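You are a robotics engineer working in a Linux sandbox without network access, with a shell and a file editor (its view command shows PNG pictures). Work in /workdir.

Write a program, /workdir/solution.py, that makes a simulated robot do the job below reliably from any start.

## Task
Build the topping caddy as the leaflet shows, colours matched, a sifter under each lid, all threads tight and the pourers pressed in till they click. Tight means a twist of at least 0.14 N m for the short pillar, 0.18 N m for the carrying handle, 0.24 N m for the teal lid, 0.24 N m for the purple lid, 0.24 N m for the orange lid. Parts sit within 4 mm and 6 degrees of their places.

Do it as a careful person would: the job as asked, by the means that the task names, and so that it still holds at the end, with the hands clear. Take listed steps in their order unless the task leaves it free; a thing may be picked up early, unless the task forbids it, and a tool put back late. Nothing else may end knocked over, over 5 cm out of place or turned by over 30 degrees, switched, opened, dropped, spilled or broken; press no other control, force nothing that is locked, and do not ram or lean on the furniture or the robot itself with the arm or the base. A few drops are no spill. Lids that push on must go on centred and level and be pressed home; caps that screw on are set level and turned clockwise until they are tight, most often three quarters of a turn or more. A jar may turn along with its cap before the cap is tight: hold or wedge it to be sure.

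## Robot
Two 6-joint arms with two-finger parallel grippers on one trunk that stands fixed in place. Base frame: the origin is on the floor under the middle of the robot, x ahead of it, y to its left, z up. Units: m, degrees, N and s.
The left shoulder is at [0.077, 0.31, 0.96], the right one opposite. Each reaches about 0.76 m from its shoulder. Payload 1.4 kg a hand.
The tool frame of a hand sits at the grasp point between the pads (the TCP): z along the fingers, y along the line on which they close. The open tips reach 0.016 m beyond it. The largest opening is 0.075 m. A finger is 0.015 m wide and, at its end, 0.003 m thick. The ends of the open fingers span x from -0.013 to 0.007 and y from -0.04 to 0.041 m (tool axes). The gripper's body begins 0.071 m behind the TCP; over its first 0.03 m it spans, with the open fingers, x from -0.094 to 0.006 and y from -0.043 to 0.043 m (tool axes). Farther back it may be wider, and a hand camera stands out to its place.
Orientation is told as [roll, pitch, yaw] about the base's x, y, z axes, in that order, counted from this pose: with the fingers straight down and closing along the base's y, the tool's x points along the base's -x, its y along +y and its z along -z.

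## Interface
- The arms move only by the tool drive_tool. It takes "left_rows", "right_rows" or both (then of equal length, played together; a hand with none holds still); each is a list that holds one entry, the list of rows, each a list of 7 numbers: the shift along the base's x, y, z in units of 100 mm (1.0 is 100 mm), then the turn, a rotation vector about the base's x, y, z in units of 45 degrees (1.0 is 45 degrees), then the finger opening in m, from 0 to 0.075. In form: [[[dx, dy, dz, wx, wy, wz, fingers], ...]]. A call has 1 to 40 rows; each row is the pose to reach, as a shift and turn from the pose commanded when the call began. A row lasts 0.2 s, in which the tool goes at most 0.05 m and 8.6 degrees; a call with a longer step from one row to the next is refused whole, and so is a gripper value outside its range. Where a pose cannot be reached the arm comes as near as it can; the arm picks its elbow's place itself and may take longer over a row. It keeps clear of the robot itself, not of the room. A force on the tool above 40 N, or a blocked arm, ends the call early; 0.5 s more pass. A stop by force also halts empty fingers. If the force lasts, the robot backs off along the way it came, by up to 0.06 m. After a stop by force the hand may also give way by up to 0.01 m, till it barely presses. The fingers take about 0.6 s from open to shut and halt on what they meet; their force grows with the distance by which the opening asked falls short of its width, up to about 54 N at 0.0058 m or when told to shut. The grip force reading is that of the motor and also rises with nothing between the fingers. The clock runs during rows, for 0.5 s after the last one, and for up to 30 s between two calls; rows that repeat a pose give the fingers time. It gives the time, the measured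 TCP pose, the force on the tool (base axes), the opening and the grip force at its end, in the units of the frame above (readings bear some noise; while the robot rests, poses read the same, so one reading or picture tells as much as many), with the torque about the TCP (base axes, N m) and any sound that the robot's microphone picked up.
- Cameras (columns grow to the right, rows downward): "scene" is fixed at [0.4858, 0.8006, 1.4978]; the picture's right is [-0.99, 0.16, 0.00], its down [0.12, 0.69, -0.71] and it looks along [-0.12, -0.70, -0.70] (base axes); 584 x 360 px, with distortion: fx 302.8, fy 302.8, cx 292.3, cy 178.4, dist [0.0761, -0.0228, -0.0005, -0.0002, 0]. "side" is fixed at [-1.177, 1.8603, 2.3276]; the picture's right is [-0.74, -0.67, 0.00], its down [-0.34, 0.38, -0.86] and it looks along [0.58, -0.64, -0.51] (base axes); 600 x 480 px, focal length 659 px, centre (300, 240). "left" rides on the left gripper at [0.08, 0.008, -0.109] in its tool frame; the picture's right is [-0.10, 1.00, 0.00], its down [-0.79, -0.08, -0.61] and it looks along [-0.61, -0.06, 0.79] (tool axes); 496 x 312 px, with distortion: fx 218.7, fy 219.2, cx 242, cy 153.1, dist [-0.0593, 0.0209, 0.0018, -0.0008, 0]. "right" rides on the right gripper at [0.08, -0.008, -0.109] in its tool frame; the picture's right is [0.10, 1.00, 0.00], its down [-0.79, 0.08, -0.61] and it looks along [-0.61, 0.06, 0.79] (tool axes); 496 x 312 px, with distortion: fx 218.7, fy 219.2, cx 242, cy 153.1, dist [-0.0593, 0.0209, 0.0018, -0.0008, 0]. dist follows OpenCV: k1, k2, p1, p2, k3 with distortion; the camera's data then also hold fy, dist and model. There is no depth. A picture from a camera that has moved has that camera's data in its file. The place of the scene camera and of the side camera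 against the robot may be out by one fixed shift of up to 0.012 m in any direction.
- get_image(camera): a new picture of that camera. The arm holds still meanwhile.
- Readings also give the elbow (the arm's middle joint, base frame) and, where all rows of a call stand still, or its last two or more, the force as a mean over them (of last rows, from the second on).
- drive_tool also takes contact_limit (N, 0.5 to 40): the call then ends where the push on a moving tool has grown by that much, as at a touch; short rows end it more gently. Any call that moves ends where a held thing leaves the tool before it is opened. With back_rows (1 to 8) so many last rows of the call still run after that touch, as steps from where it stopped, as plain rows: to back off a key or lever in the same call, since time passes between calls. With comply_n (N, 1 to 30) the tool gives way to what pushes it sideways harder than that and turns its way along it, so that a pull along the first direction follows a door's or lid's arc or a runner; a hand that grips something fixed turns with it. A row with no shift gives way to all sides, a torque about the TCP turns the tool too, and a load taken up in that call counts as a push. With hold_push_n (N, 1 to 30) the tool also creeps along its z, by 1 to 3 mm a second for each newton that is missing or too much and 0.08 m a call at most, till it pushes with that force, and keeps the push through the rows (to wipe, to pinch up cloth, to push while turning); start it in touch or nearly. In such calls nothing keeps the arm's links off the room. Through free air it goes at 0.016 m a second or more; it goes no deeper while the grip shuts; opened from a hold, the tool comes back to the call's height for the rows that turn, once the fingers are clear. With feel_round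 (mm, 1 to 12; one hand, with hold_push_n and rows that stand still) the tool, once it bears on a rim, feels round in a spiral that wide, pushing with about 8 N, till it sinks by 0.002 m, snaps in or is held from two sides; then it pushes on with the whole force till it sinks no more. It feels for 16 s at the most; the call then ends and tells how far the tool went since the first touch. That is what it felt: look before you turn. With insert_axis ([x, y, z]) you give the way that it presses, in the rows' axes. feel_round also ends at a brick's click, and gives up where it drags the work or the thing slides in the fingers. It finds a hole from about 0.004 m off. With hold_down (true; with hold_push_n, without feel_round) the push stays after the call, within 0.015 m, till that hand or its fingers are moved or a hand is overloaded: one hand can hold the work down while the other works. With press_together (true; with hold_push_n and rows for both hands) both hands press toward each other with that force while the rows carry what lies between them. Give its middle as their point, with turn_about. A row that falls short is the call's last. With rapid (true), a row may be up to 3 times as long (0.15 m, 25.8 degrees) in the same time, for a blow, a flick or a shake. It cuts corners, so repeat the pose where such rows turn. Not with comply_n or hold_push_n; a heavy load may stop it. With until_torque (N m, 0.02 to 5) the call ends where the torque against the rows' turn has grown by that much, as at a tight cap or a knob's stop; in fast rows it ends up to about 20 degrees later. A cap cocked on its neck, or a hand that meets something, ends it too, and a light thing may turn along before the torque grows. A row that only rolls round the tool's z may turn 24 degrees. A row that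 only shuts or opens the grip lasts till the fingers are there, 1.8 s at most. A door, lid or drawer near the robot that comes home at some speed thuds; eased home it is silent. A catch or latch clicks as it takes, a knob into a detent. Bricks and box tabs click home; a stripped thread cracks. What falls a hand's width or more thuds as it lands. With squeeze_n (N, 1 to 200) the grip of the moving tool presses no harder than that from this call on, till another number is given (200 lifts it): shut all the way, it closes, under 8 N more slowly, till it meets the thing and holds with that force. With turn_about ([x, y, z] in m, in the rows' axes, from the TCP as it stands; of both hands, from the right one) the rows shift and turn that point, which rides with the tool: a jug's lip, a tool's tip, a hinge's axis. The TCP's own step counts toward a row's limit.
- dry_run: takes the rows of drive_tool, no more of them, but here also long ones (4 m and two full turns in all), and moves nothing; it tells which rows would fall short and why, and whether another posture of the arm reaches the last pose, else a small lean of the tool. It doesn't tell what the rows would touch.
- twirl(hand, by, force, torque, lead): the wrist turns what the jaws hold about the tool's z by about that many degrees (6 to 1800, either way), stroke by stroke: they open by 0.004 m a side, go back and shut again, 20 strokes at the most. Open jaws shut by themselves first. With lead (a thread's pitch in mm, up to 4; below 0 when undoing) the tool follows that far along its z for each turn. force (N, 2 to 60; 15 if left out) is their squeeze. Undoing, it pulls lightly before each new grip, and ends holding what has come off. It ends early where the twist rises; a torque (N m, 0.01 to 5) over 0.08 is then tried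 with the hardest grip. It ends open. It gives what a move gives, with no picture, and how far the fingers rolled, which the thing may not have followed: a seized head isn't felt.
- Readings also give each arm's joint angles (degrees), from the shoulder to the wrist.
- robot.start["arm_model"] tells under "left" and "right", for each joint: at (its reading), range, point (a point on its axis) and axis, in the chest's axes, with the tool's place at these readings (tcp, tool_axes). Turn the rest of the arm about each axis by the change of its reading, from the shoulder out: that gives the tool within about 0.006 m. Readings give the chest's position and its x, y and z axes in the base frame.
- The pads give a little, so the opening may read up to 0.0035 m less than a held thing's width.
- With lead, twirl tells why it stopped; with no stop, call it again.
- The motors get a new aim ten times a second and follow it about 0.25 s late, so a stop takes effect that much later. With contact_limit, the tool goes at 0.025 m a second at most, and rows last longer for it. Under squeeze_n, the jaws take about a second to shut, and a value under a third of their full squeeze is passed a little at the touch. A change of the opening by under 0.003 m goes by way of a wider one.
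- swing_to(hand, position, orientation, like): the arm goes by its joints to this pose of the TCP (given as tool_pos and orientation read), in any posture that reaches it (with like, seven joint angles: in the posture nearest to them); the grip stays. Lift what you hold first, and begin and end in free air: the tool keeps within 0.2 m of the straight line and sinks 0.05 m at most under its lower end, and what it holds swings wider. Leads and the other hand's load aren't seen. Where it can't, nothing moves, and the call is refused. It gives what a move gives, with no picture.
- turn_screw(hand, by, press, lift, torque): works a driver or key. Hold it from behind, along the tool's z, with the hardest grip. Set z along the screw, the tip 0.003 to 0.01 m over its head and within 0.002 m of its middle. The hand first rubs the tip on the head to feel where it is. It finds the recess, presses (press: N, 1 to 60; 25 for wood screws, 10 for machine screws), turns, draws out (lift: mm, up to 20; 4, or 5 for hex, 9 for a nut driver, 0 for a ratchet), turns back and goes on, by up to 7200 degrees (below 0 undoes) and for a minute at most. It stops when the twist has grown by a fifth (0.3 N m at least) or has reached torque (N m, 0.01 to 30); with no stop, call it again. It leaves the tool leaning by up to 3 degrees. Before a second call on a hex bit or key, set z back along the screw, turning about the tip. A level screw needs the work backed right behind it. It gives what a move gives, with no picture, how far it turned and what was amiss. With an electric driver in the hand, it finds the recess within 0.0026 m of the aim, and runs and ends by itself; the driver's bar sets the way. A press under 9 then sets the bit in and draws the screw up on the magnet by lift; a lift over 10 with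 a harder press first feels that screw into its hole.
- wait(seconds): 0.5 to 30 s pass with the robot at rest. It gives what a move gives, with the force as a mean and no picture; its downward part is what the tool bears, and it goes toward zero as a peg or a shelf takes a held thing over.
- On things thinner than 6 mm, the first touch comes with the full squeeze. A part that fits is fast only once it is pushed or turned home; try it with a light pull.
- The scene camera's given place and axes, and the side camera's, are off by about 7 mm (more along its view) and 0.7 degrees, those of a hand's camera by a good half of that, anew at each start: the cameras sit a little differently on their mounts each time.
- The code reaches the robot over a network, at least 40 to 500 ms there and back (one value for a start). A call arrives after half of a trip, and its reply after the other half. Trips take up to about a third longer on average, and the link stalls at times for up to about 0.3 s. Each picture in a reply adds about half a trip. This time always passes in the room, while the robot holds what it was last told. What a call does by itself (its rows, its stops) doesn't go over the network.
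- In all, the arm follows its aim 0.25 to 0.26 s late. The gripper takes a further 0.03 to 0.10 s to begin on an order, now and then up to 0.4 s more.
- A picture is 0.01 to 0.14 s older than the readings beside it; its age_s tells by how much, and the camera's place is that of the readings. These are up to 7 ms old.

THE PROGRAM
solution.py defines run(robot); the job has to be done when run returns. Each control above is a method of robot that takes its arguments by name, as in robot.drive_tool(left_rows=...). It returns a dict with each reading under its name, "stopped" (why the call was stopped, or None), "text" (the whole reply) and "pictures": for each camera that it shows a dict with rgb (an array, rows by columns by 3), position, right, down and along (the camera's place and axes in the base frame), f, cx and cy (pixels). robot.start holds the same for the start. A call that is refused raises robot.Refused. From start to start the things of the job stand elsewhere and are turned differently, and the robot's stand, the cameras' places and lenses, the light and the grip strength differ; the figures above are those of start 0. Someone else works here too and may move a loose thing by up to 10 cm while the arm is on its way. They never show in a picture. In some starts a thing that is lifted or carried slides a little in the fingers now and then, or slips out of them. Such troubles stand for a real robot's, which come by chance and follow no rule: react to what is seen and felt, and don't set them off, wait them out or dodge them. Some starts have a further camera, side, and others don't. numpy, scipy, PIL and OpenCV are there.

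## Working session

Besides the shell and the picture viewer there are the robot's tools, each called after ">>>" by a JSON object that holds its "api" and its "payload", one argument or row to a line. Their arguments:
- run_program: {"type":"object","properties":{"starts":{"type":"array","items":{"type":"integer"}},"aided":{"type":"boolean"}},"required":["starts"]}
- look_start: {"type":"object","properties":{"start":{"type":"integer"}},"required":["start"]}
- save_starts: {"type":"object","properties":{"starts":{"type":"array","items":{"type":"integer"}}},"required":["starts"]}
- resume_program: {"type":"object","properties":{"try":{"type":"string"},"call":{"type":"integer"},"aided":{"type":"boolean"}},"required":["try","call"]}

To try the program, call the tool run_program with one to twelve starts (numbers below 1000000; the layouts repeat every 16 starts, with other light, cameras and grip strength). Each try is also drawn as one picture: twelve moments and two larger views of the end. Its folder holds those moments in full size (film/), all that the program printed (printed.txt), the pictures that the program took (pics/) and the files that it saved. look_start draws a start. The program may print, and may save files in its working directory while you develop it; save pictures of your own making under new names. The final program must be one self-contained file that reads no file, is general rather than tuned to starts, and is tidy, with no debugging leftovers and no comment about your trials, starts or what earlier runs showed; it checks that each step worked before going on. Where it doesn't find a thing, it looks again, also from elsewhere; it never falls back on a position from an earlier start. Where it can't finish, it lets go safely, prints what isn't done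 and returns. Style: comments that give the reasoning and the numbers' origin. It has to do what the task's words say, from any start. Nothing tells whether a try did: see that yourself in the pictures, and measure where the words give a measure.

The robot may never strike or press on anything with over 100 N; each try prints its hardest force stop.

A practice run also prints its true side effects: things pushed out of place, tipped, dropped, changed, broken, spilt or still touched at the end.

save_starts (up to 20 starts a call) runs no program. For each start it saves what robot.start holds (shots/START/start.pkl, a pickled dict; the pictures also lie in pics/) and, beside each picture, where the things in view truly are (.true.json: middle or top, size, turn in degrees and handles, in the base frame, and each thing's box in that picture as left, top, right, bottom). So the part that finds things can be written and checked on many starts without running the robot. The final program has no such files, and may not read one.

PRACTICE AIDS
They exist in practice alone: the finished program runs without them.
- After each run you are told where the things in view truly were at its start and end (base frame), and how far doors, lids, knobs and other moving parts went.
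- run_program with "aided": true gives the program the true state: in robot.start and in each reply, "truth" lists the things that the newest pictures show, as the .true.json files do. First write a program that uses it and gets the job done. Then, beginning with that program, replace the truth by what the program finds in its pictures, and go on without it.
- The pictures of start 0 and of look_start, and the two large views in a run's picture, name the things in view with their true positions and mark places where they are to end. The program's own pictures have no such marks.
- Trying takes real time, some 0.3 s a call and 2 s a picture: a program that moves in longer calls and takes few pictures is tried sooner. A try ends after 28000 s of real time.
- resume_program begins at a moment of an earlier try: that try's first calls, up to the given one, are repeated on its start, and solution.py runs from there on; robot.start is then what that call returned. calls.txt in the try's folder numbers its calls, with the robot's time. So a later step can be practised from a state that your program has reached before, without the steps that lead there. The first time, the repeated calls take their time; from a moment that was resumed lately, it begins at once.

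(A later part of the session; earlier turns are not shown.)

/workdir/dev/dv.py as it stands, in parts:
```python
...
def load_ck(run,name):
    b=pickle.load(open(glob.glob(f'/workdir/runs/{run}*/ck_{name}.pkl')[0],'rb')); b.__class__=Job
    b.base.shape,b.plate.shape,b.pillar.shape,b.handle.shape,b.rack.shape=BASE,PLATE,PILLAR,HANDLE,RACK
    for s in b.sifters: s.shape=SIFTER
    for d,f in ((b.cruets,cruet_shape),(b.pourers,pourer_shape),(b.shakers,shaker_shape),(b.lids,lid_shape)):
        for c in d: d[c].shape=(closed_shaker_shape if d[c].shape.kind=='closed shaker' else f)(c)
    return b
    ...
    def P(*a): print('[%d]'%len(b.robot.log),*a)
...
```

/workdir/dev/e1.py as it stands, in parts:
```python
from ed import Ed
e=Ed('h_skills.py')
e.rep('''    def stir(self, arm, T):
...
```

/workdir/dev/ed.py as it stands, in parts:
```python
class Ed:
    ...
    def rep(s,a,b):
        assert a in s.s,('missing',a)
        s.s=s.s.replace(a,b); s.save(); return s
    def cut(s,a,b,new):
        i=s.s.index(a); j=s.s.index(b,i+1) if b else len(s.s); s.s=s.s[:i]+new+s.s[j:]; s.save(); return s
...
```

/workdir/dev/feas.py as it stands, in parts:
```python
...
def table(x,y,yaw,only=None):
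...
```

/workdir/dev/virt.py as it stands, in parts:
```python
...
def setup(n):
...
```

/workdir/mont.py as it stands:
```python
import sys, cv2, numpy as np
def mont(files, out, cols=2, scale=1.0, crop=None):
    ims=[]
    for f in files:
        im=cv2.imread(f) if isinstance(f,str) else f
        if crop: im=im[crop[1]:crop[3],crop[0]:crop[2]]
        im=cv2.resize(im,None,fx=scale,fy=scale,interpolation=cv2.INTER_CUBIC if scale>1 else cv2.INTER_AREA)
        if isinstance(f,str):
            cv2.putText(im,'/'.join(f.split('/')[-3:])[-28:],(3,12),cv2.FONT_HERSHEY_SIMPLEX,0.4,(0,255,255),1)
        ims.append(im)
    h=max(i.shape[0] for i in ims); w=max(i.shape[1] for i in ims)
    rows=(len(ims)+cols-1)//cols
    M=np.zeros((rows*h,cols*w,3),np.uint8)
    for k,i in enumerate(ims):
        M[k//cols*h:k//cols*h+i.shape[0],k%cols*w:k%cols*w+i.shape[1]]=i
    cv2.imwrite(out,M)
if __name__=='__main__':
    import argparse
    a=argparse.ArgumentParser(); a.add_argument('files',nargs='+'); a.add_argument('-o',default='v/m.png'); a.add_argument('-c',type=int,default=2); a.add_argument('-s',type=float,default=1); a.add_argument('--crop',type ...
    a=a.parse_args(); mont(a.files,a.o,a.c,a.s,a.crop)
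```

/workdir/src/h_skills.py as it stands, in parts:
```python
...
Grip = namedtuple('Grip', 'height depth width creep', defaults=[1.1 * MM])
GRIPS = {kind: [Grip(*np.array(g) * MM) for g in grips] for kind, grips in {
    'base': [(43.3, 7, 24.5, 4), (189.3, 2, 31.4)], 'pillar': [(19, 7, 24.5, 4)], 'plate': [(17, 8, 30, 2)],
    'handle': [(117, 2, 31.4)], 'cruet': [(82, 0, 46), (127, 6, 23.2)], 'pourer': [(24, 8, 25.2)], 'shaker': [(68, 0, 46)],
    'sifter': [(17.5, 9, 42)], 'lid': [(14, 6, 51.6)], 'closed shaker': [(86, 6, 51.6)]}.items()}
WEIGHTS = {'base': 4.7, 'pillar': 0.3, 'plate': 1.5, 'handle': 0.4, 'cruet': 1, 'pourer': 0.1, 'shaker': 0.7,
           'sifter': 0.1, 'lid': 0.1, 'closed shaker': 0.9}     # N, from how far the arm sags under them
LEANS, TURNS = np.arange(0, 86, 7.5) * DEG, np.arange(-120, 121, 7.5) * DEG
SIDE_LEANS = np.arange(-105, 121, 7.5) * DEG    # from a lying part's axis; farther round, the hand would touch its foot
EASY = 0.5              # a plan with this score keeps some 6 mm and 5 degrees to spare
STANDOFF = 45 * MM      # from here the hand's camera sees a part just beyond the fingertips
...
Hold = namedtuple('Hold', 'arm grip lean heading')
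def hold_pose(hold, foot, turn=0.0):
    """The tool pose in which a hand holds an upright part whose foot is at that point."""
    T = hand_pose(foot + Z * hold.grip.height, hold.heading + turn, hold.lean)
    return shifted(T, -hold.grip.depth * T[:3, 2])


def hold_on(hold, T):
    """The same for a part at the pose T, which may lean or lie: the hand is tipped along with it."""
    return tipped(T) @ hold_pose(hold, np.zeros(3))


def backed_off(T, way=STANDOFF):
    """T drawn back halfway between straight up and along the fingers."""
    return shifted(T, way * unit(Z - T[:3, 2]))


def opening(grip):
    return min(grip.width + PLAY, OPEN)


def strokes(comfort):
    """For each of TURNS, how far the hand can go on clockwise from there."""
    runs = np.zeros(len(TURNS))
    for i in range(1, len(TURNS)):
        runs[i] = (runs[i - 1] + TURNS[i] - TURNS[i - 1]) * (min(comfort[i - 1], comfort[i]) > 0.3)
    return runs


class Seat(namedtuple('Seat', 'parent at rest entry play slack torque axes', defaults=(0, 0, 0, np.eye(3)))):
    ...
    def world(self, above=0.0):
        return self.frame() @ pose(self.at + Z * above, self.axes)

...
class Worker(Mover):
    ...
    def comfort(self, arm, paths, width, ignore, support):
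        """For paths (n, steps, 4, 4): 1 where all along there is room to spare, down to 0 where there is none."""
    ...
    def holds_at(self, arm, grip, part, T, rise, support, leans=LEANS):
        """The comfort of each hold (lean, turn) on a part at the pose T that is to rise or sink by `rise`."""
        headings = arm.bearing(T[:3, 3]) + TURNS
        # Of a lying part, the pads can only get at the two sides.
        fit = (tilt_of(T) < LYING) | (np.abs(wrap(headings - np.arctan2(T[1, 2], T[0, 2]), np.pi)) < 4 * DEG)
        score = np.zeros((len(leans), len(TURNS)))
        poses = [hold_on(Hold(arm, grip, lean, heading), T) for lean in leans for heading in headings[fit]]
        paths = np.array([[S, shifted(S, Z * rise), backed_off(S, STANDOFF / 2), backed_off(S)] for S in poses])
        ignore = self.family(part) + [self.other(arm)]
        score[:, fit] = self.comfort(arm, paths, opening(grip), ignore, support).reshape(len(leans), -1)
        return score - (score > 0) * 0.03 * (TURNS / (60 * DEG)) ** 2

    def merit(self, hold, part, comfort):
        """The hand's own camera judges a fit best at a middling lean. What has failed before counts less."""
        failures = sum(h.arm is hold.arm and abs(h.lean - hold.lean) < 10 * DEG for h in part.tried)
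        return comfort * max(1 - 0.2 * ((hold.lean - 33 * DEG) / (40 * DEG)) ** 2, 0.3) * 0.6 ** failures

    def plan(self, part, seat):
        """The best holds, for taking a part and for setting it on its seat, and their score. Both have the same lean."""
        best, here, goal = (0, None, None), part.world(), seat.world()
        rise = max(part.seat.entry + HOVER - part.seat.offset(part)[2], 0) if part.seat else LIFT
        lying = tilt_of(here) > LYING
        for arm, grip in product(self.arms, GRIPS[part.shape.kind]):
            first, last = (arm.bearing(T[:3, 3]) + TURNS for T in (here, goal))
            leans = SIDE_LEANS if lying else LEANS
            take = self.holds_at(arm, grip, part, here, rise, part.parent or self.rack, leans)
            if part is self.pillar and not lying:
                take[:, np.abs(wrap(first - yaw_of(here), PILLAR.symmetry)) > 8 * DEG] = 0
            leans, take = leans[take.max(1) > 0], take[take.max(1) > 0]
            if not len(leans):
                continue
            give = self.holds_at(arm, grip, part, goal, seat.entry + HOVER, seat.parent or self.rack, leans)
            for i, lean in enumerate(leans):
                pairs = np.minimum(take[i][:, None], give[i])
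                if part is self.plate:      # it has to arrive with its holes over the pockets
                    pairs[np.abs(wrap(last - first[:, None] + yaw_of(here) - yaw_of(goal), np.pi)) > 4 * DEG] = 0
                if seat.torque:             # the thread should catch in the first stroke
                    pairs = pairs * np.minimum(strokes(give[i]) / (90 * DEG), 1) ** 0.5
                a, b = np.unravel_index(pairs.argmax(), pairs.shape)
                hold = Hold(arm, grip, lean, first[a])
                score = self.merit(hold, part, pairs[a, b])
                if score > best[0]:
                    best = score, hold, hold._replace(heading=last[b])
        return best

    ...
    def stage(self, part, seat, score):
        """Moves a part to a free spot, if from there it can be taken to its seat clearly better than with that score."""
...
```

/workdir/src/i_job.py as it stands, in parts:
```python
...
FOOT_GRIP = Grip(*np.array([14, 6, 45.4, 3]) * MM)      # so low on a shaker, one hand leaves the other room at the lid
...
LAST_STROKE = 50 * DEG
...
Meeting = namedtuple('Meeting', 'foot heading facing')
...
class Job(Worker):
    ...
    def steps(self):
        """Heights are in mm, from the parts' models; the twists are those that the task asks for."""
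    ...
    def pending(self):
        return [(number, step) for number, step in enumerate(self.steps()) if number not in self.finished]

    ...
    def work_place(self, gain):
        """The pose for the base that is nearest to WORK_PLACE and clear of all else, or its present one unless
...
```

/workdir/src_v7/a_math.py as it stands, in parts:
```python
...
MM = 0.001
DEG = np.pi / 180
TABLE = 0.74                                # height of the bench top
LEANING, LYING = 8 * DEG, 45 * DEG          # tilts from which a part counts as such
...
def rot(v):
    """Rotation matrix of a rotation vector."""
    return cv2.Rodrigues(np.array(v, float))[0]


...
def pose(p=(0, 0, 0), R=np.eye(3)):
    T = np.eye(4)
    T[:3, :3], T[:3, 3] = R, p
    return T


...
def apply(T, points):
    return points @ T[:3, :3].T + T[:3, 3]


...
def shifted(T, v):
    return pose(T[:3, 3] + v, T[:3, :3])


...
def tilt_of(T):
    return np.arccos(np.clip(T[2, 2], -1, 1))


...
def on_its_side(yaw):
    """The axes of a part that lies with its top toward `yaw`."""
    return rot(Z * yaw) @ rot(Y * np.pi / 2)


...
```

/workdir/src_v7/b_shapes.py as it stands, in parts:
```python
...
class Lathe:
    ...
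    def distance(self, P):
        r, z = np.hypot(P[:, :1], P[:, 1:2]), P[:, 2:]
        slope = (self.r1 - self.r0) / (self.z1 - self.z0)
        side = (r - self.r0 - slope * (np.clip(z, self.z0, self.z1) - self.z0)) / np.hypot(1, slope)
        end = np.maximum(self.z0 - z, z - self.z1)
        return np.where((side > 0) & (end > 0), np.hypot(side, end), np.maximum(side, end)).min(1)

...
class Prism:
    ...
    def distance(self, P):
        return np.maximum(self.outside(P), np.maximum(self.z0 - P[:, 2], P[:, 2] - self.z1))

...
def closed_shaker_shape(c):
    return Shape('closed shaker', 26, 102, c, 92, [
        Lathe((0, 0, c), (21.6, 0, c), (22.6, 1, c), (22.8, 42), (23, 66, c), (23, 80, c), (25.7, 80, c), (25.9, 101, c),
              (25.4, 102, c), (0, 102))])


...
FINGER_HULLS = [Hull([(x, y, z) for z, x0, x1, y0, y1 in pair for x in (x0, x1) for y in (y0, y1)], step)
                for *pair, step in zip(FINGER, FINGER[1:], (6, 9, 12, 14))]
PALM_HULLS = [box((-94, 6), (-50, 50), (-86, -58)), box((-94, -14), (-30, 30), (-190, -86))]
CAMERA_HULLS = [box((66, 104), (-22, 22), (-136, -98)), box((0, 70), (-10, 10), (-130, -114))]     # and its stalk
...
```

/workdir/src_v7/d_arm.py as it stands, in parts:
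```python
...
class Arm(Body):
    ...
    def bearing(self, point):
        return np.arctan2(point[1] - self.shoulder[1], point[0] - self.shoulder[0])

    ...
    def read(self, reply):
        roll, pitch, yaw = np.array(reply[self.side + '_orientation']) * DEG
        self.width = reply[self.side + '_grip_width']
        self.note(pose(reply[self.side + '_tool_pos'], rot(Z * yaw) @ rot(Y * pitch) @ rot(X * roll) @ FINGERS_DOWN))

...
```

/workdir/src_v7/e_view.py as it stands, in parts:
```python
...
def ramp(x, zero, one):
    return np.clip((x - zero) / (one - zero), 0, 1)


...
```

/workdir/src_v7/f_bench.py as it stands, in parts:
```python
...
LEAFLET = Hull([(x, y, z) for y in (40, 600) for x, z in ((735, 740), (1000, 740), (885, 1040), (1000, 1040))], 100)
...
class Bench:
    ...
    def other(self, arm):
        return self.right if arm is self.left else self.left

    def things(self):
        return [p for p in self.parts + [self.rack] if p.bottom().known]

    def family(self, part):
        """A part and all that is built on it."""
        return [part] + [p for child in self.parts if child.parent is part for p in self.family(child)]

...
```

```bash
cd /workdir; cat runs/039_start80/printed.txt; ls runs/039_start80 runs/039_start80/pics | head -70; grep -n "" runs/039_start80/calls.txt | sed -n 1,3p; grep -E "DROP|TROUBLE|FATAL|giving up" runs/03[2-7]*/log.txt | cut -c1-170 | head -80
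```

```text
the handle has slid in the fingers; trying again
neither arm can get at the handle; trying again
neither arm can get at the handle; trying again
neither arm can get at the handle; trying again
neither arm can get at the handle; trying again
giving up: neither arm can get at the handle
not done or not checked: handle, red cruet, green cruet, yellow cruet, red pourer, green pourer, yellow pourer, purple shaker, orange shaker, teal shaker, sifter 1, sifter 2, sifter 3, purple lid, orange lid, teal lid
runs/039_start80:
calls.txt
film
film.png
pics
printed.txt
solution.py

runs/039_start80/pics:
000_left.json
000_left.png
000_right.json
000_right.png
000_scene.json
000_scene.png
000_side.json
000_side.png
005_left.json
005_left.png
007_left.json
007_left.png
010_left.json
010_left.png
012_left.json
012_left.png
015_left.json
015_left.png
017_left.json
017_left.png
020_left.json
020_left.png
024_right.json
024_right.png
026_right.json
026_right.png
029_right.json
029_right.png
031_right.json
031_right.png
034_right.json
034_right.png
036_right.json
036_right.png
040_right.json
040_right.png
044_right.json
044_right.png
049_left.json
049_left.png
060_left.json
060_left.png
063_right.json
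063_right.png
150_left.json
150_left.png
152_left.json
152_left.png
159_left.json
159_left.png
171_left.json
171_left.png
173_left.json
173_left.png
182_left.json
182_left.png
194_left.json
194_left.png
198_right.json
198_right.png
206_right.json
1:1 2.0 s drive_tool
2:2 3.8 s drive_tool
3:3 7.8 s drive_tool
runs/034_start33/log.txt:[478] TROUBLE the sifter 2 is not where it was
runs/034_start33/log.txt:[750] TROUBLE the teal lid is not where it was
runs/034_start34/log.txt:[33] TROUBLE the pillar is not where it was
runs/034_start34/log.txt:[125] TROUBLE the base did not follow the hand
runs/034_start34/log.txt:[152] TROUBLE the base did not follow the hand
runs/034_start34/log.txt:[177] TROUBLE the base did not follow the hand
runs/034_start34/log.txt:giving up: the base did not follow the hand
runs/034_start36/log.txt:[91] TROUBLE the pillar does not go in
runs/034_start36/log.txt:[213] TROUBLE the base did not follow the hand
runs/034_start37/log.txt:[118] TROUBLE the base did not follow the hand
runs/034_start37/log.txt:[153] TROUBLE the base did not follow the hand
runs/034_start37/log.txt:[201] TROUBLE the pillar came loose
runs/034_start37/log.txt:[246] TROUBLE the pillar came loose
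runs/034_start37/log.txt:giving up: the base did not follow the hand
runs/034_start38/log.txt:[77] TROUBLE the pillar does not go in
runs/034_start38/log.txt:[192] TROUBLE the base did not follow the hand
runs/034_start38/log.txt:[487] TROUBLE the orange shaker slipped out of the fingers
runs/034_start38/log.txt:[593] TROUBLE the purple lid is not where it was
runs/034_start38/log.txt:[603] TROUBLE the purple lid is not where it was
runs/034_start38/log.txt:[613] TROUBLE the purple lid is not where it was
runs/034_start38/log.txt:[623] TROUBLE the purple lid is not where it was
runs/034_start39/log.txt:[176] TROUBLE the base did not follow the hand
runs/034_start39/log.txt:[553] TROUBLE the sifter 3 is not where it was
runs/034_start39/log.txt:[586] TROUBLE the purple lid is not where it was
runs/034_start39/log.txt:[658] TROUBLE the purple shaker slipped out of the fingers
runs/034_start39/log.txt:[786] TROUBLE not found: purple shaker
runs/034_start39/log.txt:[913] TROUBLE not found: purple shaker
runs/034_start39/log.txt:[1040] TROUBLE not found: purple shaker
runs/034_start39/log.txt:giving up: not found: purple shaker
runs/034_start40/log.txt:[78] TROUBLE the pillar does not go in
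runs/034_start40/log.txt:[78] TROUBLE out of the left arm's reach
runs/034_start40/log.txt:[78] TROUBLE out of the left arm's reach
runs/034_start40/log.txt:[78] TROUBLE out of the left arm's reach
runs/034_start40/log.txt:giving up: out of the left arm's reach
runs/035_start34/log.txt:DROP red pourer h 50 at [0.59 0.24 0.74] -> ([0.562, 0.218, 0.77], -166.0, 0)
runs/035_start34/log.txt:DROP green cruet h 148 at [ 0.35 -0.16  0.74] -> ([0.001, -0.36, 0.024], -57.0, 90)
runs/035_start34/log.txt:DROP handle h 134 at [ 0.59 -0.    0.74] -> ([0.662, -0.008, 0.754], 79.0, 87)
runs/035_start34/log.txt:DROP red cruet h 80 at [ 0.35 -0.12  0.74] -> ([0.273, -0.709, 0.024], -71.0, 90)
runs/036_start41/log.txt:[398] TROUBLE the teal shaker is not where it was
runs/036_start42/log.txt:[158] TROUBLE the plate does not sit right
runs/036_start43/log.txt:[490] TROUBLE the sifter 2 does not go in
runs/036_start43/log.txt:[568] TROUBLE the fingers closed to 0 mm on the purple lid
runs/036_start44/log.txt:[44] TROUBLE the pillar slipped out of the fingers
runs/036_start44/log.txt:[165] TROUBLE the caddy is not where it was
runs/036_start44/log.txt:[296] TROUBLE the caddy is not where it was
runs/036_start44/log.txt:[683] TROUBLE neither arm can take the orange lid to its place
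runs/036_start45/log.txt:[242] TROUBLE the caddy is not where it was
runs/036_start45/log.txt:[311] TROUBLE the red cruet does not go in
runs/036_start45/log.txt:[668] TROUBLE neither arm can take the orange lid to its place
runs/036_start46/log.txt:[282] TROUBLE the yellow cruet slipped out of the fingers
runs/036_start46/log.txt:[407] TROUBLE not found: yellow cruet
runs/036_start46/log.txt:[528] TROUBLE not found: yellow cruet
runs/036_start46/log.txt:[649] TROUBLE not found: yellow cruet
runs/036_start46/log.txt:[770] TROUBLE not found: yellow cruet
runs/036_start46/log.txt:giving up: not found: yellow cruet
runs/036_start47/log.txt:[473] TROUBLE the sifter 2 does not go in
runs/036_start48/log.txt:[412] TROUBLE the sifter 1 is not where it was
runs/036_start50/log.txt:[252] TROUBLE the caddy is not where it was
runs/036_start51/log.txt:[135] TROUBLE the plate is not where it was
runs/036_start51/log.txt:[489] TROUBLE the sifter 2 does not go in
runs/036_start52/log.txt:[122] TROUBLE the plate is not where it was
runs/036_start52/log.txt:[334] TROUBLE the yellow cruet does not go in
runs/036_start52/log.txt:[498] TROUBLE not found: yellow cruet
runs/036_start52/log.txt:[649] TROUBLE not found: yellow cruet
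runs/036_start52/log.txt:[800] TROUBLE not found: yellow cruet
runs/036_start52/log.txt:[951] TROUBLE not found: yellow cruet
runs/036_start52/log.txt:giving up: not found: yellow cruet
runs/037_start53/log.txt:[647] TROUBLE the orange shaker slipped out of the fingers
runs/037_start58/log.txt:[463] TROUBLE the teal shaker has slid in the fingers
runs/037_start58/log.txt:[498] TROUBLE the teal shaker has slid in the fingers
runs/037_start60/log.txt:[133] TROUBLE the plate slipped out of the fingers
runs/037_start60/log.txt:[134] TROUBLE the left arm was stopped on its way: stopped in row 1 (left hand): the held thing left the tool; the commanded pose is now the meas
runs/037_start60/log.txt:[598] TROUBLE the purple shaker slipped out of the fingers
runs/037_start60/log.txt:[734] TROUBLE not found: purple shaker
runs/037_start60/log.txt:[869] TROUBLE not found: purple shaker
runs/037_start60/log.txt:[1004] TROUBLE not found: purple shaker
runs/037_start60/log.txt:[1139] TROUBLE not found: purple shaker
runs/037_start60/log.txt:giving up: not found: purple shaker
runs/037_start61/log.txt:[45] TROUBLE the pillar slipped out of the fingers
runs/037_start63/log.txt:[32] TROUBLE the pillar has slid in the fingers
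```

```bash
cd /workdir; grep -h meeting runs/037*/log.txt | awk '{print $3,$4,$5,$6,$7,$8,$9}' | sort -k2 | head -40; for r in 034_start39:658 037_start53:647 037_start60:598; do echo == $r; grep -B9 -A3 "^\[${r#*:}\] TROUBLE" runs/${r%:*}/log.txt | cut -c1-160; done; sed -n 20,22p dev/sl6.py; cat dev/sl6.py | head -30
```

```text
0.99 [ 0.33 -0.04 0.93] -90 190
1.00 [ 0.33 -0.04 0.93] -90 190
1.00 [ 0.33 -0.08 0.93] -90 190
1.00 [ 0.33 -0.08 0.96] -90 170
0.98 [0.33 0.04 0.93] 90 220 
1.00 [0.33 0.04 0.93] 90 220 
1.00 [0.33 0.04 0.93] 90 220 
1.00 [0.33 0.04 0.93] 90 220 
1.00 [0.33 0.04 0.93] 90 220 
1.00 [0.33 0.04 0.93] 90 220 
1.00 [0.33 0.04 0.96] 90 220 
1.00 [0.33 0.04 0.96] 90 220 
1.00 [0.33 0.04 0.96] 90 220 
1.00 [0.33 0.04 0.96] 90 220 
1.00 [0.33 0.04 0.96] 90 220 
1.00 [0.33 0.04 0.96] 90 220 
1.00 [0.33 0.04 0.96] 90 220 
1.00 [0.33 0.04 0.96] 90 220 
1.00 [0.33 0.04 0.96] 90 220 
1.00 [0.33 0.04 0.96] 90 220 
1.00 [0.33 0.04 0.96] 90 220 
1.00 [0.33 0.04 0.96] 90 240 
1.00 [0.33 0.04 0.96] 90 240 
1.00 [0.33 0.04 0.96] 90 240 
1.00 [0.33 0.04 0.96] 90 240 
1.00 [0.33 0.04 0.96] 90 240 
1.00 [0.33 0.04 0.96] 90 240 
1.00 [0.33 0.04 0.96] 90 240 
1.00 [0.33 0.04 0.96] 90 240 
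1.00 [0.33 0.04 0.96] 90 240 
1.00 [0.33 0.04 0.96] 90 240 
1.00 [0.33 0.08 0.93] 75 240 
1.00 [0.36 0.04 0.93] 90 220 
1.00 [0.36 0.04 0.93] 90 220 
== 034_start39:658
[641]    stroke -36 0.03 [-3.7, -1.8, 8.5]  ? [371  26 796] 137.0 1
[646]    stroke -36 0.01 [-4.0, -1.7, 8.0]  ? [370  26 796] 56.0 0
[650]    see r purple lid 31/49 s 2.1 [ 9.6 -3.1 -3.3  0.3  0.4 -0.4]
[650] DONE purple lid [0. 0. 0.] ? [370  26 796] 55.0 0 [419  11 757] -106.0 0 wall 1492 cpu 68
## checkpoint done16 call 650 t=1491.6
[650] plan purple shaker 0.98 left h 94 lean 45 head -19 -> -19
[653]    see l purple shaker 9/12 s 2.0 [-3.7  3.1  4.6 -0.3 -0.   0. ]
[658]    STOPPED stopped in row 8 (left hand): the held thing left the tool; the commanded pose is now the measured one
the purple shaker slipped out of the fingers; trying again
[658] TROUBLE the purple shaker slipped out of the fingers
## checkpoint trouble658 call 658 t=1512.5
[661]    see r base 13/82 s 4.5 [ 4.4  9.4  1.6  0.2 -0.1 -8.5]
[663]    see r base 9/35 s 1.3 [ 0.9  1.4 -1.1  0.1 -0.   0.1]
== 037_start53:647
[634]    stroke -27 0.08 [-2.2, -3.2, 7.6]  ? [354 -46 796] -4.0 1
[638] DONE orange lid [-0.  0. -0.] t0.0 ? [354 -46 796] -4.0 0 [422  17 757] -102.0 0 wall 1483 cpu 72
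## checkpoint done20 call 638 t=1528.9
[638] score orange shaker 1.00
[638] plan orange shaker right h 94 lean 30 head 41 tilt 0
[640]    see r base 15/16 s 1.1 [ 1.4  0.5  0.2  0.  -0.1 -0. ]
[640]    see r orange shaker 78/96 s 2.8 [-0.7 -1.3  0.2  0.6 -0.2 -0. ]
[647]    STOPPED stopped in row 4 (right hand): the held thing left the tool; the commanded pose is now the measured one
the orange shaker slipped out of the fingers; trying again
[647] TROUBLE the orange shaker slipped out of the fingers
## checkpoint trouble647 call 647 t=1548.3
[650]    see r base 18/65 s 0.6 [-1.8  0.1  0.1 -0.   0.  -0.1]
[652]    see r base 9/10 s 0.5 [ 0.   0.3 -0.6  0.   0.  -0. ]
== 037_start60:598
## checkpoint done17 call 583 t=1141.3
[583] score purple shaker 0.98
[583] plan purple shaker left h 94 lean 45 head -37 tilt 0
[586]    see l base 32/36 s 1.3 [-0.9 -0.2 -0.8  0.1  0.1 -0.1]
[586]    see l purple shaker 87/102 s 1.4 [ 1.1 -0.7 -1.7 -0.3  0.3 -0. ]
[597]    meeting 1.00 [0.33 0.04 0.93] 90 220
[598]    STOPPED stopped in row 9 (left hand): the held thing left the tool; the commanded pose is now the measured one
[598]     ['heard: thud, thud, thud, thud']
the purple shaker slipped out of the fingers; trying again
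[598] TROUBLE the purple shaker slipped out of the fingers
## checkpoint trouble598 call 598 t=1169.7
[601]    see l base 36/46 s 0.7 [-0.8  1.1 -0.9  0.   0.   0. ]
[603]    see l base 35/37 s 0.9 [ 0.6  0.4 -0.7  0.1 -0.  -0. ]
                cur=dict(name=t['name'],dz=p[2]-t['centre'][2],z0=p[2],pos=np.array(t['centre']),w=w,up=False,t0=r['time_s']); continue
            if cur=='?' or cur.get('end'): continue
            c=[t for t in r['truth'] if t['name']==cur['name']]
import lib,sys
from lib import *
nc=Counter()
for d in sorted(g for a in sys.argv[1:] for g in glob.glob(f'/workdir/runs/{a}*')):
    try: st,log=pickle.load(open(d+'/log.pkl','rb'))
    except Exception: continue
    for s in('left','right'):
        cur=None
        for i,(n,k,r) in enumerate(log,1):
            if s+'_tool_pos' not in r or not r.get('truth'): continue
            p=np.array(r[s+'_tool_pos']); w=r[s+'_grip_width']; shut=r[s+'_gripper_force']>20
            if not shut: cur=None; continue
            if cur is None:
                if w<.003: continue
                c=[t for t in r['truth'] if length((t['centre']-p)[:2])<.03 and t['name'] not in('caddy base',) and abs(t['centre'][2]-p[2])<.075]
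                want={22:'pillar',24:'pillar',26:'plate',27:'plate'}
                if not c: cur='?'; continue
                W={'pillar':22,'plate':28,'handle':30,'cruet':45,'pourer':23,'shaker':45,'insert':40,'lid':51}
                t=min(c,key=lambda t:min(abs(W[t['name'].split()[-1]]-w*1e3),abs(51-w*1e3)+1 if 'shaker' in t['name'] else 99)+100*length(t['centre']-p))
                cur=dict(name=t['name'],dz=p[2]-t['centre'][2],z0=p[2],pos=np.array(t['centre']),w=w,up=False,t0=r['time_s']); continue
            if cur=='?' or cur.get('end'): continue
            c=[t for t in r['truth'] if t['name']==cur['name']]
            if not c: continue
            t=min(c,key=lambda t:length(t['centre']-(p-Z*cur['dz'])))
            if not cur['up'] and p[2]>cur['z0']+.008: cur['up']=True; nc[cur['name'].split()[-1]+('C' if cur['w']>.049 else '')]+=1
            dz=p[2]-t['centre'][2]
            if cur['up'] and (dz-cur['dz']>.005 or w<.003):
                print(d[-11:],i,s[0],cur['name'],'w %.1f->%.1f'%(cur['w']*1e3,w*1e3),'slide %.0f'%((dz-cur['dz'])*1e3) if w>.003 else 'OUT','tilt',t['tilt'],'lift %.0f'%((p[2]-cur['z0'])*1e3))
                if w<.003: cur['end']=1
            cur['dz']=dz if dz-cur['dz']>.005 else .7*cur['dz']+.3*dz
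```

```bash
cd /workdir/dev; cat lib.py | head -40; cat > mt.py <<'EOF'
from virt import *
exec(open('dv.py').read())
for d in sorted(glob.glob('/workdir/runs/037*'))[:int(sys.argv[1])]:
  for k in (17,20,23):
    try: b=load_ck(d.split('/')[-1],'done%d'%k)
    except Exception as x: print(d,k,'none'); continue
    step=b.pending()[0][1]; sh=step.part; seat=step.seat()
    s,take,whole=b.plan(sh,seat); P=seat.world()[:3,3]; out=[]
    for arm in b.arms:
      helper=b.other(arm); ignore=b.family(sh)+b.arms
      for lean in (whole.lean,) if arm is whole.arm else (30*DEG,):
        hold=whole._replace(arm=arm,lean=lean)
        row=[]
        for z in (0.13,.16,.19,.22,.25,.28):
            options=[Meeting(np.r_[P[:2],TABLE+z],-helper.sign*h*DEG,f) for h,f in product((120,105,90,75,60,45),np.array([170,180,190,205,220,240])*DEG)]
            low=[hold_pose(Hold(helper,FOOT_GRIP,np.pi/2,m.heading),m.foot) for m in options]
            s1=b.comfort(helper,np.array([[T,shifted(T,-STANDOFF*T[:3,2])] for T in low]),opening(FOOT_GRIP),ignore,None)
            high=[[hold_pose(hold._replace(heading=m.heading+m.facing-a),m.foot) for a in (0,LAST_STROKE)] for m in options]
            s2=b.comfort(arm,np.array(high),opening(hold.grip),ignore,None)
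            row.append('%.1f/%.1f/%.1f'%(max(s1.max(),0),max(s2.max(),0),max(np.minimum(s1,s2).max(),0)))
        print(d[-2:],sh.name[:6],P[:2].round(3),arm.side[0],'*' if arm is whole.arm else ' ','%2.0f'%(lean/DEG),*row)
EOF
python3 mt.py 5
```

```text
import glob,sys,pickle
for _f in sorted(glob.glob('/workdir/src/*.py')): exec(compile(open(_f).read(),_f,'exec'))
np.set_printoptions(suppress=True,linewidth=220,precision=3)
def overlay(pic,items,scale=2,crop=None,flip=True):
    im=cv2.resize(pic['rgb'][...,::-1],None,fx=scale,fy=scale,interpolation=cv2.INTER_CUBIC)
    for uv,col in items:
        for q in uv:
            if np.abs(q).max()<2000: cv2.circle(im,tuple((((q+.5)*scale-.5)*16).astype(int).tolist()),16,col,-1,cv2.LINE_AA,4)
    if crop: im=im[crop[1]*scale:crop[3]*scale,crop[0]*scale:crop[2]*scale]
    return cv2.rotate(im,cv2.ROTATE_180) if flip else im
sys.path.insert(0,'/workdir')
from mont import mont
def truth_of(start):
    import json
    out=[]
    for f in sorted(glob.glob(f'/workdir/shots/{start%16}/pics/*.true.json')):
        for t in json.load(open(f))['things']:
            if not any(t['name']==o['name'] and np.allclose(t['centre'],o['centre'],atol=.003) for o in out): out.append(t)
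    return out
TN={'base':'caddy base','plate':'guard plate','pillar':'short pillar','handle':'carrying handle'}
def compare(p,truth):
    n=TN.get(p.name,'sifter insert' if 'sifter' in p.name else p.name)
    c=[t for t in truth if t['name']==n]
    if not c: return None
    t=min(c,key=lambda t:length(np.array(t['centre'])-p.middle()))
    return (p.middle()-t['centre'])*1e3,t
def drawall(b,view,pic,scale=2,crop=None):
    items=[]
    for p in b.things():
        if p is b.rack: continue
        o=view.outline(p.shape.edges,p.world(),[s for k,g in b.screens(view.camera.parent).items() if k is not p for s in g])
        items.append((o[0],(0,255,0)))
    return overlay(pic,items,scale,crop)
def loadrun(run):
    f=glob.glob(f'/workdir/runs/{run}*/log.pkl')[0]
    return pickle.load(open(f,'rb'))
def alltruth(st,log):
    out=[]
    for r in [st]+[x[2] for x in log]:
        for t in r.get('truth') or []:
53 purple [0.37  0.023] l * 45 0.0/1.0/0.0 0.0/1.0/0.0 0.3/1.0/0.2 1.0/1.0/1.0 1.0/1.0/1.0 1.0/1.0/0.8
53 purple [0.37  0.023] r   30 0.0/0.7/0.0 0.1/1.0/0.1 0.5/1.0/0.3 1.0/1.0/0.6 1.0/0.9/0.0 1.0/0.0/0.0
53 orange [ 0.352 -0.054] l   30 0.0/1.0/0.0 0.0/1.0/0.0 0.6/1.0/0.6 1.0/1.0/0.2 1.0/0.0/0.0 1.0/0.0/0.0
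53 orange [ 0.352 -0.054] r * 30 0.0/1.0/0.0 0.0/1.0/0.0 0.8/1.0/0.7 1.0/1.0/1.0 1.0/1.0/1.0 1.0/0.8/0.1
53 teal s [0.389 0.098] l * 38 0.0/1.0/0.0 0.3/1.0/0.0 0.9/1.0/0.0 1.0/1.0/0.5 1.0/1.0/0.1 1.0/1.0/0.1
53 teal s [0.389 0.098] r   30 0.0/1.0/0.0 0.0/1.0/0.0 0.5/0.0/0.0 1.0/0.0/0.0 1.0/0.0/0.0 1.0/0.0/0.0
54 purple [0.369 0.012] l * 45 0.0/1.0/0.0 0.0/1.0/0.0 0.3/1.0/0.1 1.0/1.0/1.0 1.0/1.0/1.0 1.0/1.0/0.7
54 purple [0.369 0.012] r   30 0.0/0.7/0.0 0.2/1.0/0.2 0.6/1.0/0.3 1.0/1.0/0.6 1.0/1.0/0.3 1.0/0.0/0.0
54 orange [ 0.352 -0.064] l   30 0.0/1.0/0.0 0.0/1.0/0.0 0.7/1.0/0.7 1.0/1.0/0.0 1.0/0.0/0.0 1.0/0.0/0.0
54 orange [ 0.352 -0.064] r * 30 0.0/1.0/0.0 0.1/1.0/0.1 0.9/1.0/0.6 1.0/1.0/1.0 1.0/1.0/1.0 1.0/0.8/0.1
54 teal s [0.386 0.088] l * 30 0.0/1.0/0.0 0.3/1.0/0.0 0.9/1.0/0.0 1.0/1.0/0.6 1.0/1.0/0.1 1.0/0.3/0.0
54 teal s [0.386 0.088] r   30 0.0/1.0/0.0 0.0/1.0/0.0 0.6/0.3/0.0 1.0/0.0/0.0 1.0/0.0/0.0 1.0/0.0/0.0
55 purple [0.378 0.023] l * 45 0.0/1.0/0.0 0.1/1.0/0.1 0.3/1.0/0.2 1.0/1.0/1.0 1.0/1.0/1.0 1.0/1.0/0.8
55 purple [0.378 0.023] r   30 0.0/0.7/0.0 0.1/1.0/0.1 0.6/1.0/0.2 1.0/1.0/0.3 1.0/0.6/0.0 1.0/0.0/0.0
55 orange [ 0.36  -0.054] l   30 0.0/1.0/0.0 0.0/1.0/0.0 0.7/1.0/0.7 1.0/1.0/0.2 1.0/0.0/0.0 1.0/0.0/0.0
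55 orange [ 0.36  -0.054] r * 30 0.0/1.0/0.0 0.1/1.0/0.1 0.8/1.0/0.6 1.0/1.0/1.0 1.0/1.0/1.0 1.0/0.7/0.0
55 teal s [0.396 0.098] l * 38 0.0/1.0/0.0 0.4/1.0/0.0 0.9/1.0/0.0 1.0/1.0/0.7 1.0/1.0/0.1 1.0/1.0/0.1
55 teal s [0.396 0.098] r   30 0.0/1.0/0.0 0.0/0.8/0.0 0.6/0.0/0.0 1.0/0.0/0.0 1.0/0.0/0.0 1.0/0.0/0.0
56 purple [ 0.36  -0.017] l * 45 0.0/1.0/0.0 0.0/1.0/0.0 0.3/1.0/0.2 1.0/1.0/1.0 1.0/1.0/1.0 1.0/1.0/0.9
56 purple [ 0.36  -0.017] r   30 0.0/0.7/0.0 0.2/1.0/0.2 0.5/1.0/0.2 1.0/1.0/0.9 1.0/1.0/0.5 1.0/0.0/0.0
56 orange [ 0.341 -0.094] l   30 0.0/1.0/0.0 0.0/1.0/0.0 0.4/1.0/0.4 0.5/0.1/0.0 1.0/0.0/0.0 1.0/0.0/0.0
56 orange [ 0.341 -0.094] r * 30 0.0/1.0/0.0 0.0/1.0/0.0 0.8/1.0/0.6 1.0/1.0/1.0 1.0/1.0/0.7 1.0/0.7/0.4
56 teal s [0.378 0.059] l * 30 0.0/1.0/0.0 0.0/1.0/0.0 0.9/1.0/0.0 1.0/1.0/0.6 1.0/1.0/0.1 1.0/0.5/0.0
56 teal s [0.378 0.059] r   30 0.0/1.0/0.0 0.0/1.0/0.0 0.7/1.0/0.0 1.0/0.0/0.0 1.0/0.0/0.0 1.0/0.0/0.0
57 purple [ 0.391 -0.013] l   30 0.0/1.0/0.0 0.0/1.0/0.0 0.2/1.0/0.0 1.0/1.0/0.1 1.0/0.0/0.0 1.0/0.0/0.0
57 purple [ 0.391 -0.013] r * 45 0.0/0.8/0.0 0.3/1.0/0.3 0.8/1.0/0.7 1.0/1.0/1.0 1.0/1.0/1.0 1.0/1.0/0.6
57 orange [ 0.367 -0.088] l   30 0.0/1.0/0.0 0.0/1.0/0.0 0.3/0.8/0.0 0.5/0.0/0.0 0.9/0.0/0.0 1.0/0.0/0.0
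57 orange [ 0.367 -0.088] r * 30 0.0/1.0/0.0 0.5/1.0/0.5 1.0/1.0/0.9 1.0/1.0/1.0 1.0/1.0/0.9 1.0/0.8/0.1
57 teal s [0.415 0.061] l * 38 0.0/1.0/0.0 0.0/1.0/0.0 0.6/1.0/0.0 1.0/1.0/0.4 1.0/1.0/0.0 1.0/1.0/0.0
57 teal s [0.415 0.061] r   30 0.0/1.0/0.0 0.4/1.0/0.4 1.0/1.0/0.0 1.0/0.0/0.0 1.0/0.0/0.0 1.0/0.0/0.0
```

```bash
cd /workdir/dev; cat > e2.py <<'EOF'
from ed import Ed
e=Ed('h_skills.py')
e.rep('''GRIPS = {kind: [Grip(*np.array(g) * MM) for g in grips] for kind, grips in {
    'base': [(43.3, 7, 24.5, 4), (189.3, 2, 31.4)], 'pillar': [(19, 7, 24.5, 4)], 'plate': [(17, 8, 30, 2)],
    'handle': [(117, 2, 31.4)], 'cruet': [(82, 0, 46), (127, 6, 23.2)], 'pourer': [(24, 8, 25.2)], 'shaker': [(68, 0, 46)],
    'sifter': [(17.5, 9, 42)], 'lid': [(14, 6, 51.6)], 'closed shaker': [(86, 6, 51.6)]}.items()}
''','''GRIPS, LOW_GRIPS = ({kind: [Grip(*np.array(g) * MM) for g in grips] for kind, grips in table.items()} for table in (
    {'base': [(43.3, 7, 24.5, 4), (189.3, 2, 31.4)], 'pillar': [(19, 7, 24.5, 4)], 'plate': [(17, 8, 30, 2)],
     'handle': [(117, 2, 31.4)], 'cruet': [(82, 0, 46), (127, 6, 23.2)], 'pourer': [(24, 8, 25.2)],
     'shaker': [(68, 0, 46)], 'sifter': [(17.5, 9, 42)], 'lid': [(14, 6, 51.6)], 'closed shaker': [(86, 6, 51.6)]},
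    # These only serve to lay a toppled part elsewhere.
    {'handle': [(32, 0, 20.4), (65, 0, 19)], 'cruet': [(18, 0, 45.2), (50, 0, 45.8)],
     'shaker': [(18, 0, 45.4), (43, 0, 45.8)], 'closed shaker': [(18, 0, 45.4), (43, 0, 45.8)]}))
SHALLOW = 10 * MM       # the depth for a lying part: so near their ends, the fingers can be rolled and stay off the bench
''')
e.rep('''SIDE_LEANS = np.arange(-105, 121, 7.5) * DEG    # from a lying part's axis; farther round, the hand would touch its foot
''','''SIDE_LEANS = np.r_[-120:-29:7.5, 30:143:7.5] * DEG      # counted from a lying part's axis
''')
e.rep('''def strokes(comfort):''','''def grips_for(shape, here, goal):
    """The grips for taking a part from the pose `here` to `goal`, each with the leans that it allows."""
    if tilt_of(here) < LYING:
        return [(grip, LEANS) for grip in GRIPS[shape.kind]]
    body, found = np.vstack([hull.skin for hull in PALM_HULLS + CAMERA_HULLS]), []
    for grip in GRIPS[shape.kind] + LOW_GRIPS.get(shape.kind, []) * int(tilt_of(goal) > LYING):
        grip = grip._replace(depth=SHALLOW)
        gaps = [shape.distance(apply(hold_pose(Hold(None, grip, lean, 0), np.zeros(3)), body)).min() for lean in SIDE_LEANS]
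        found.append((grip, SIDE_LEANS[np.array(gaps) > 6 * MM]))
    return found


def strokes(comfort):''')
e.cut('''        headings = arm.bearing(T[:3, 3]) + TURNS
''','''    def merit''','''        poses = np.array([[hold_on(Hold(arm, grip, lean, heading), T) for heading in arm.bearing(T[:3, 3]) + TURNS] for lean in leans])
        score = np.ones(poses.shape[:2])
        if tilt_of(T) > LYING:      # the lower fingertip has to get in between the part and the bench
            tips = np.vstack([(FINGER_HULLS[0].corners + Y * opening(grip) / 2) * [1, side, 1] for side in (1, -1)])
            lowest = (poses[..., 2, :3] @ tips.T).min(-1) + poses[..., 2, 3]
            score = ramp(lowest, TABLE + 1.5 * MM, TABLE + 7 * MM) * (np.abs(poses[..., 2, 1]) < np.sin(35 * DEG))
        if (fit := score > 0).any():
            paths = np.array([[S, shifted(S, Z * rise), backed_off(S, STANDOFF / 2), backed_off(S)] for S in poses[fit]])
            score[fit] = np.minimum(score[fit], self.comfort(arm, paths, opening(grip), self.family(part) + [self.other(arm)], support))
        return score * (1 - 0.03 * (TURNS / (60 * DEG)) ** 2) if tilt_of(T) > LYING else score - (score > 0) * 0.03 * (TURNS / (60 * DEG)) ** 2

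''')
e.rep('''        lying = tilt_of(here) > LYING
        for arm, grip in product(self.arms, GRIPS[part.shape.kind]):
            first, last = (arm.bearing(T[:3, 3]) + TURNS for T in (here, goal))
            leans = SIDE_LEANS if lying else LEANS
            take = self.holds_at(arm, grip, part, here, rise, part.parent or self.rack, leans)
            if part is self.pillar and not lying:''','''        for arm, (grip, leans) in product(self.arms, grips_for(part.shape, here, goal)):
            first, last = (arm.bearing(T[:3, 3]) + TURNS for T in (here, goal))
            take = self.holds_at(arm, grip, part, here, rise, part.parent or self.rack, leans)
            if part is self.pillar and tilt_of(here) < LYING:''')
EOF
PYTHONPATH=. python3 e2.py; cat > cov2.py <<'EOF'
# whole-chain plans for toppled parts
from virt import *
rng=np.random.default_rng(int(sys.argv[1])); R={}
def trial(b,part,seat,c):
    keep=part.local,part.parent,part.seat; r={'handle':.014,'pillar':.0115,'pourer':.012}.get(part.shape.kind,part.shape.radius); H=part.shape.height
    for k in range(20):
        yaw=rng.uniform(0,6.28); foot=np.r_[c,TABLE+r]+rot(Z*yaw)@X*.025+np.r_[rng.normal(0,.02,2),0]; T=pose(foot,on_its_side(yaw))
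        P=apply(T,np.outer([0,.25,.5,.75,1],Z*H))
        if min(p.gaps(P).min() for p in b.things() if p is not part)>r and P[:,0].min()>.29 and LEAFLET.distance(P).min()>r: break
    else: return
    part.local,part.parent,part.seat=T,None,None; t=time.time(); got=[]
    def carry(p,take,give,spot): got.append((take,spot)); p.local=spot.world()
    b.carry=carry; s0=b.plan(part,seat)[0]; s=s0
    if s0<.9*EASY and b.stage(part,seat,s0): s=b.plan(part,seat)[0]
    R.setdefault(part.shape.kind,[]).append(s>0)
    print(part.name,T[:2,3].round(2),'%4.0f'%(yaw/DEG),'direct %.2f'%s0,'staged %.2f'%s if got else '',[('h%d l%d'%(t.grip.height/MM,t.lean/DEG),'lying' if tilt_of(p.world())>1 else 'up') for t,p in got],'%.0fs'%(time.time()-t),flush=True)
    part.local,part.parent,part.seat=keep
for n in map(int,sys.argv[2:]):
    b=setup(n)
    for step in b.steps():
        if not step.seat: continue
        part,seat=step.part,step.seat()
        if part.shape.kind in('handle','cruet','shaker','closed shaker','pillar','pourer'):
            trial(b,part,seat,part.world()[:2,3] if not part.seat else np.array([.36,rng.choice([-.18,.18])]))
        part.parent,part.local,part.seat=seat.parent,pose(seat.at),seat
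        if part is b.pillar: b.base.local=b.work_place(0)
        if part.shape.kind=='lid':
            b.parts=[p for p in b.parts if p.parent is not part.parent]; part.parent.shape=closed_shaker_shape(part.shape.material)
print({k:'%d/%d'%(sum(v),len(v)) for k,v in R.items()})
EOF
(timeout 560 python3 cov2.py 0 0 1 2 > /tmp/c0.txt 2>&1 & timeout 560 python3 cov2.py 1 3 4 5 > /tmp/c1.txt 2>&1; wait); cat /tmp/c0.txt /tmp/c1.txt
```

```text
pillar [ 0.43 -0.11]  229 direct 0.00 staged 0.28 [('h19 l-90', 'lying')] 32s
handle [ 0.58 -0.3 ]  320 direct 0.00 staged 0.81 [('h32 l112', 'lying')] 40s
red cruet [ 0.78 -0.24]   30 direct 0.00  [] 74s
green cruet [ 0.73 -0.08]  121 direct 0.27  [] 59s
yellow cruet [ 0.6  -0.19]  287 direct 0.64  [] 1s
red pourer [ 0.57 -0.1 ]   72 direct 0.00 staged 0.19 [('h24 l119', 'lying')] 24s
green pourer [ 0.58 -0.28]  273 direct 0.06 staged 0.56 [('h24 l90', 'lying')] 28s
yellow pourer [ 0.59 -0.21]    5 direct 0.00 staged 0.08 [('h24 l112', 'lying')] 26s
purple shaker [0.48 0.51]  344 direct 0.00 staged 0.84 [('h18 l82', 'lying')] 21s
orange shaker [0.43 0.21]  320 direct 0.00 staged 0.74 [('h18 l82', 'lying')] 18s
teal shaker [0.46 0.41]   84 direct 0.83  [] 0s
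purple shaker [0.4  0.14]   15 direct 0.77  [] 0s
teal shaker [0.37 0.22]   66 direct 0.88  [] 0s
pillar [ 0.43 -0.13]  240 direct 0.00 staged 0.29 [('h19 l-90', 'lying')] 28s
handle [ 0.56 -0.38]  269 direct 0.07 staged 0.77 [('h32 l97', 'lying')] 28s
red cruet [ 0.64 -0.35]   51 direct 0.00 staged 0.61 [('h18 l119', 'lying')] 52s
green cruet [ 0.66 -0.23]  353 direct 0.00 staged 0.77 [('h82 l142', 'lying')] 72s
pillar [ 0.35 -0.12]  184 direct 0.00 staged 0.37 [('h19 l82', 'lying')] 32s
handle [ 0.58 -0.32]  341 direct 0.00 staged 0.43 [('h32 l127', 'lying')] 33s
red cruet [ 0.71 -0.32]  298 direct 0.00 staged 0.25 [('h18 l127', 'lying')] 75s
green cruet [ 0.74 -0.18]   10 direct 0.00  [] 62s
yellow cruet [ 0.63 -0.12]  119 direct 0.02 staged 0.78 [('h18 l82', 'lying')] 64s
red pourer [ 0.49 -0.17]  231 direct 0.00  [] 22s
green pourer [ 0.57 -0.28]    3 direct 0.00 staged 0.32 [('h24 l105', 'lying')] 23s
yellow pourer [ 0.57 -0.19]   54 direct 0.00 staged 0.44 [('h24 l105', 'lying')] 25s
purple shaker [0.44 0.43]  319 direct 0.76  [] 0s
orange shaker [0.48 0.25]   23 direct 0.00 staged 0.78 [('h18 l82', 'lying')] 17s
teal shaker [0.44 0.37]   64 direct 0.77  [] 0s
purple shaker [0.34 0.24]   71 direct 0.90  [] 0s
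orange shaker [ 0.31 -0.19]  261 direct 0.84  [] 0s
teal shaker [0.35 0.21]   39 direct 0.89  [] 0s
pillar [ 0.35 -0.11]  113 direct 0.13 staged 0.40 [('h19 l90', 'lying')] 27s
handle [ 0.58 -0.34]  347 direct 0.00 staged 0.62 [('h65 l119', 'lying')] 26s
red cruet [ 0.74 -0.23]  305 direct 0.00  [] 61s
green cruet [ 0.61 -0.21]   83 direct 0.03 staged 0.71 [('h127 l97', 'lying')] 76s
```

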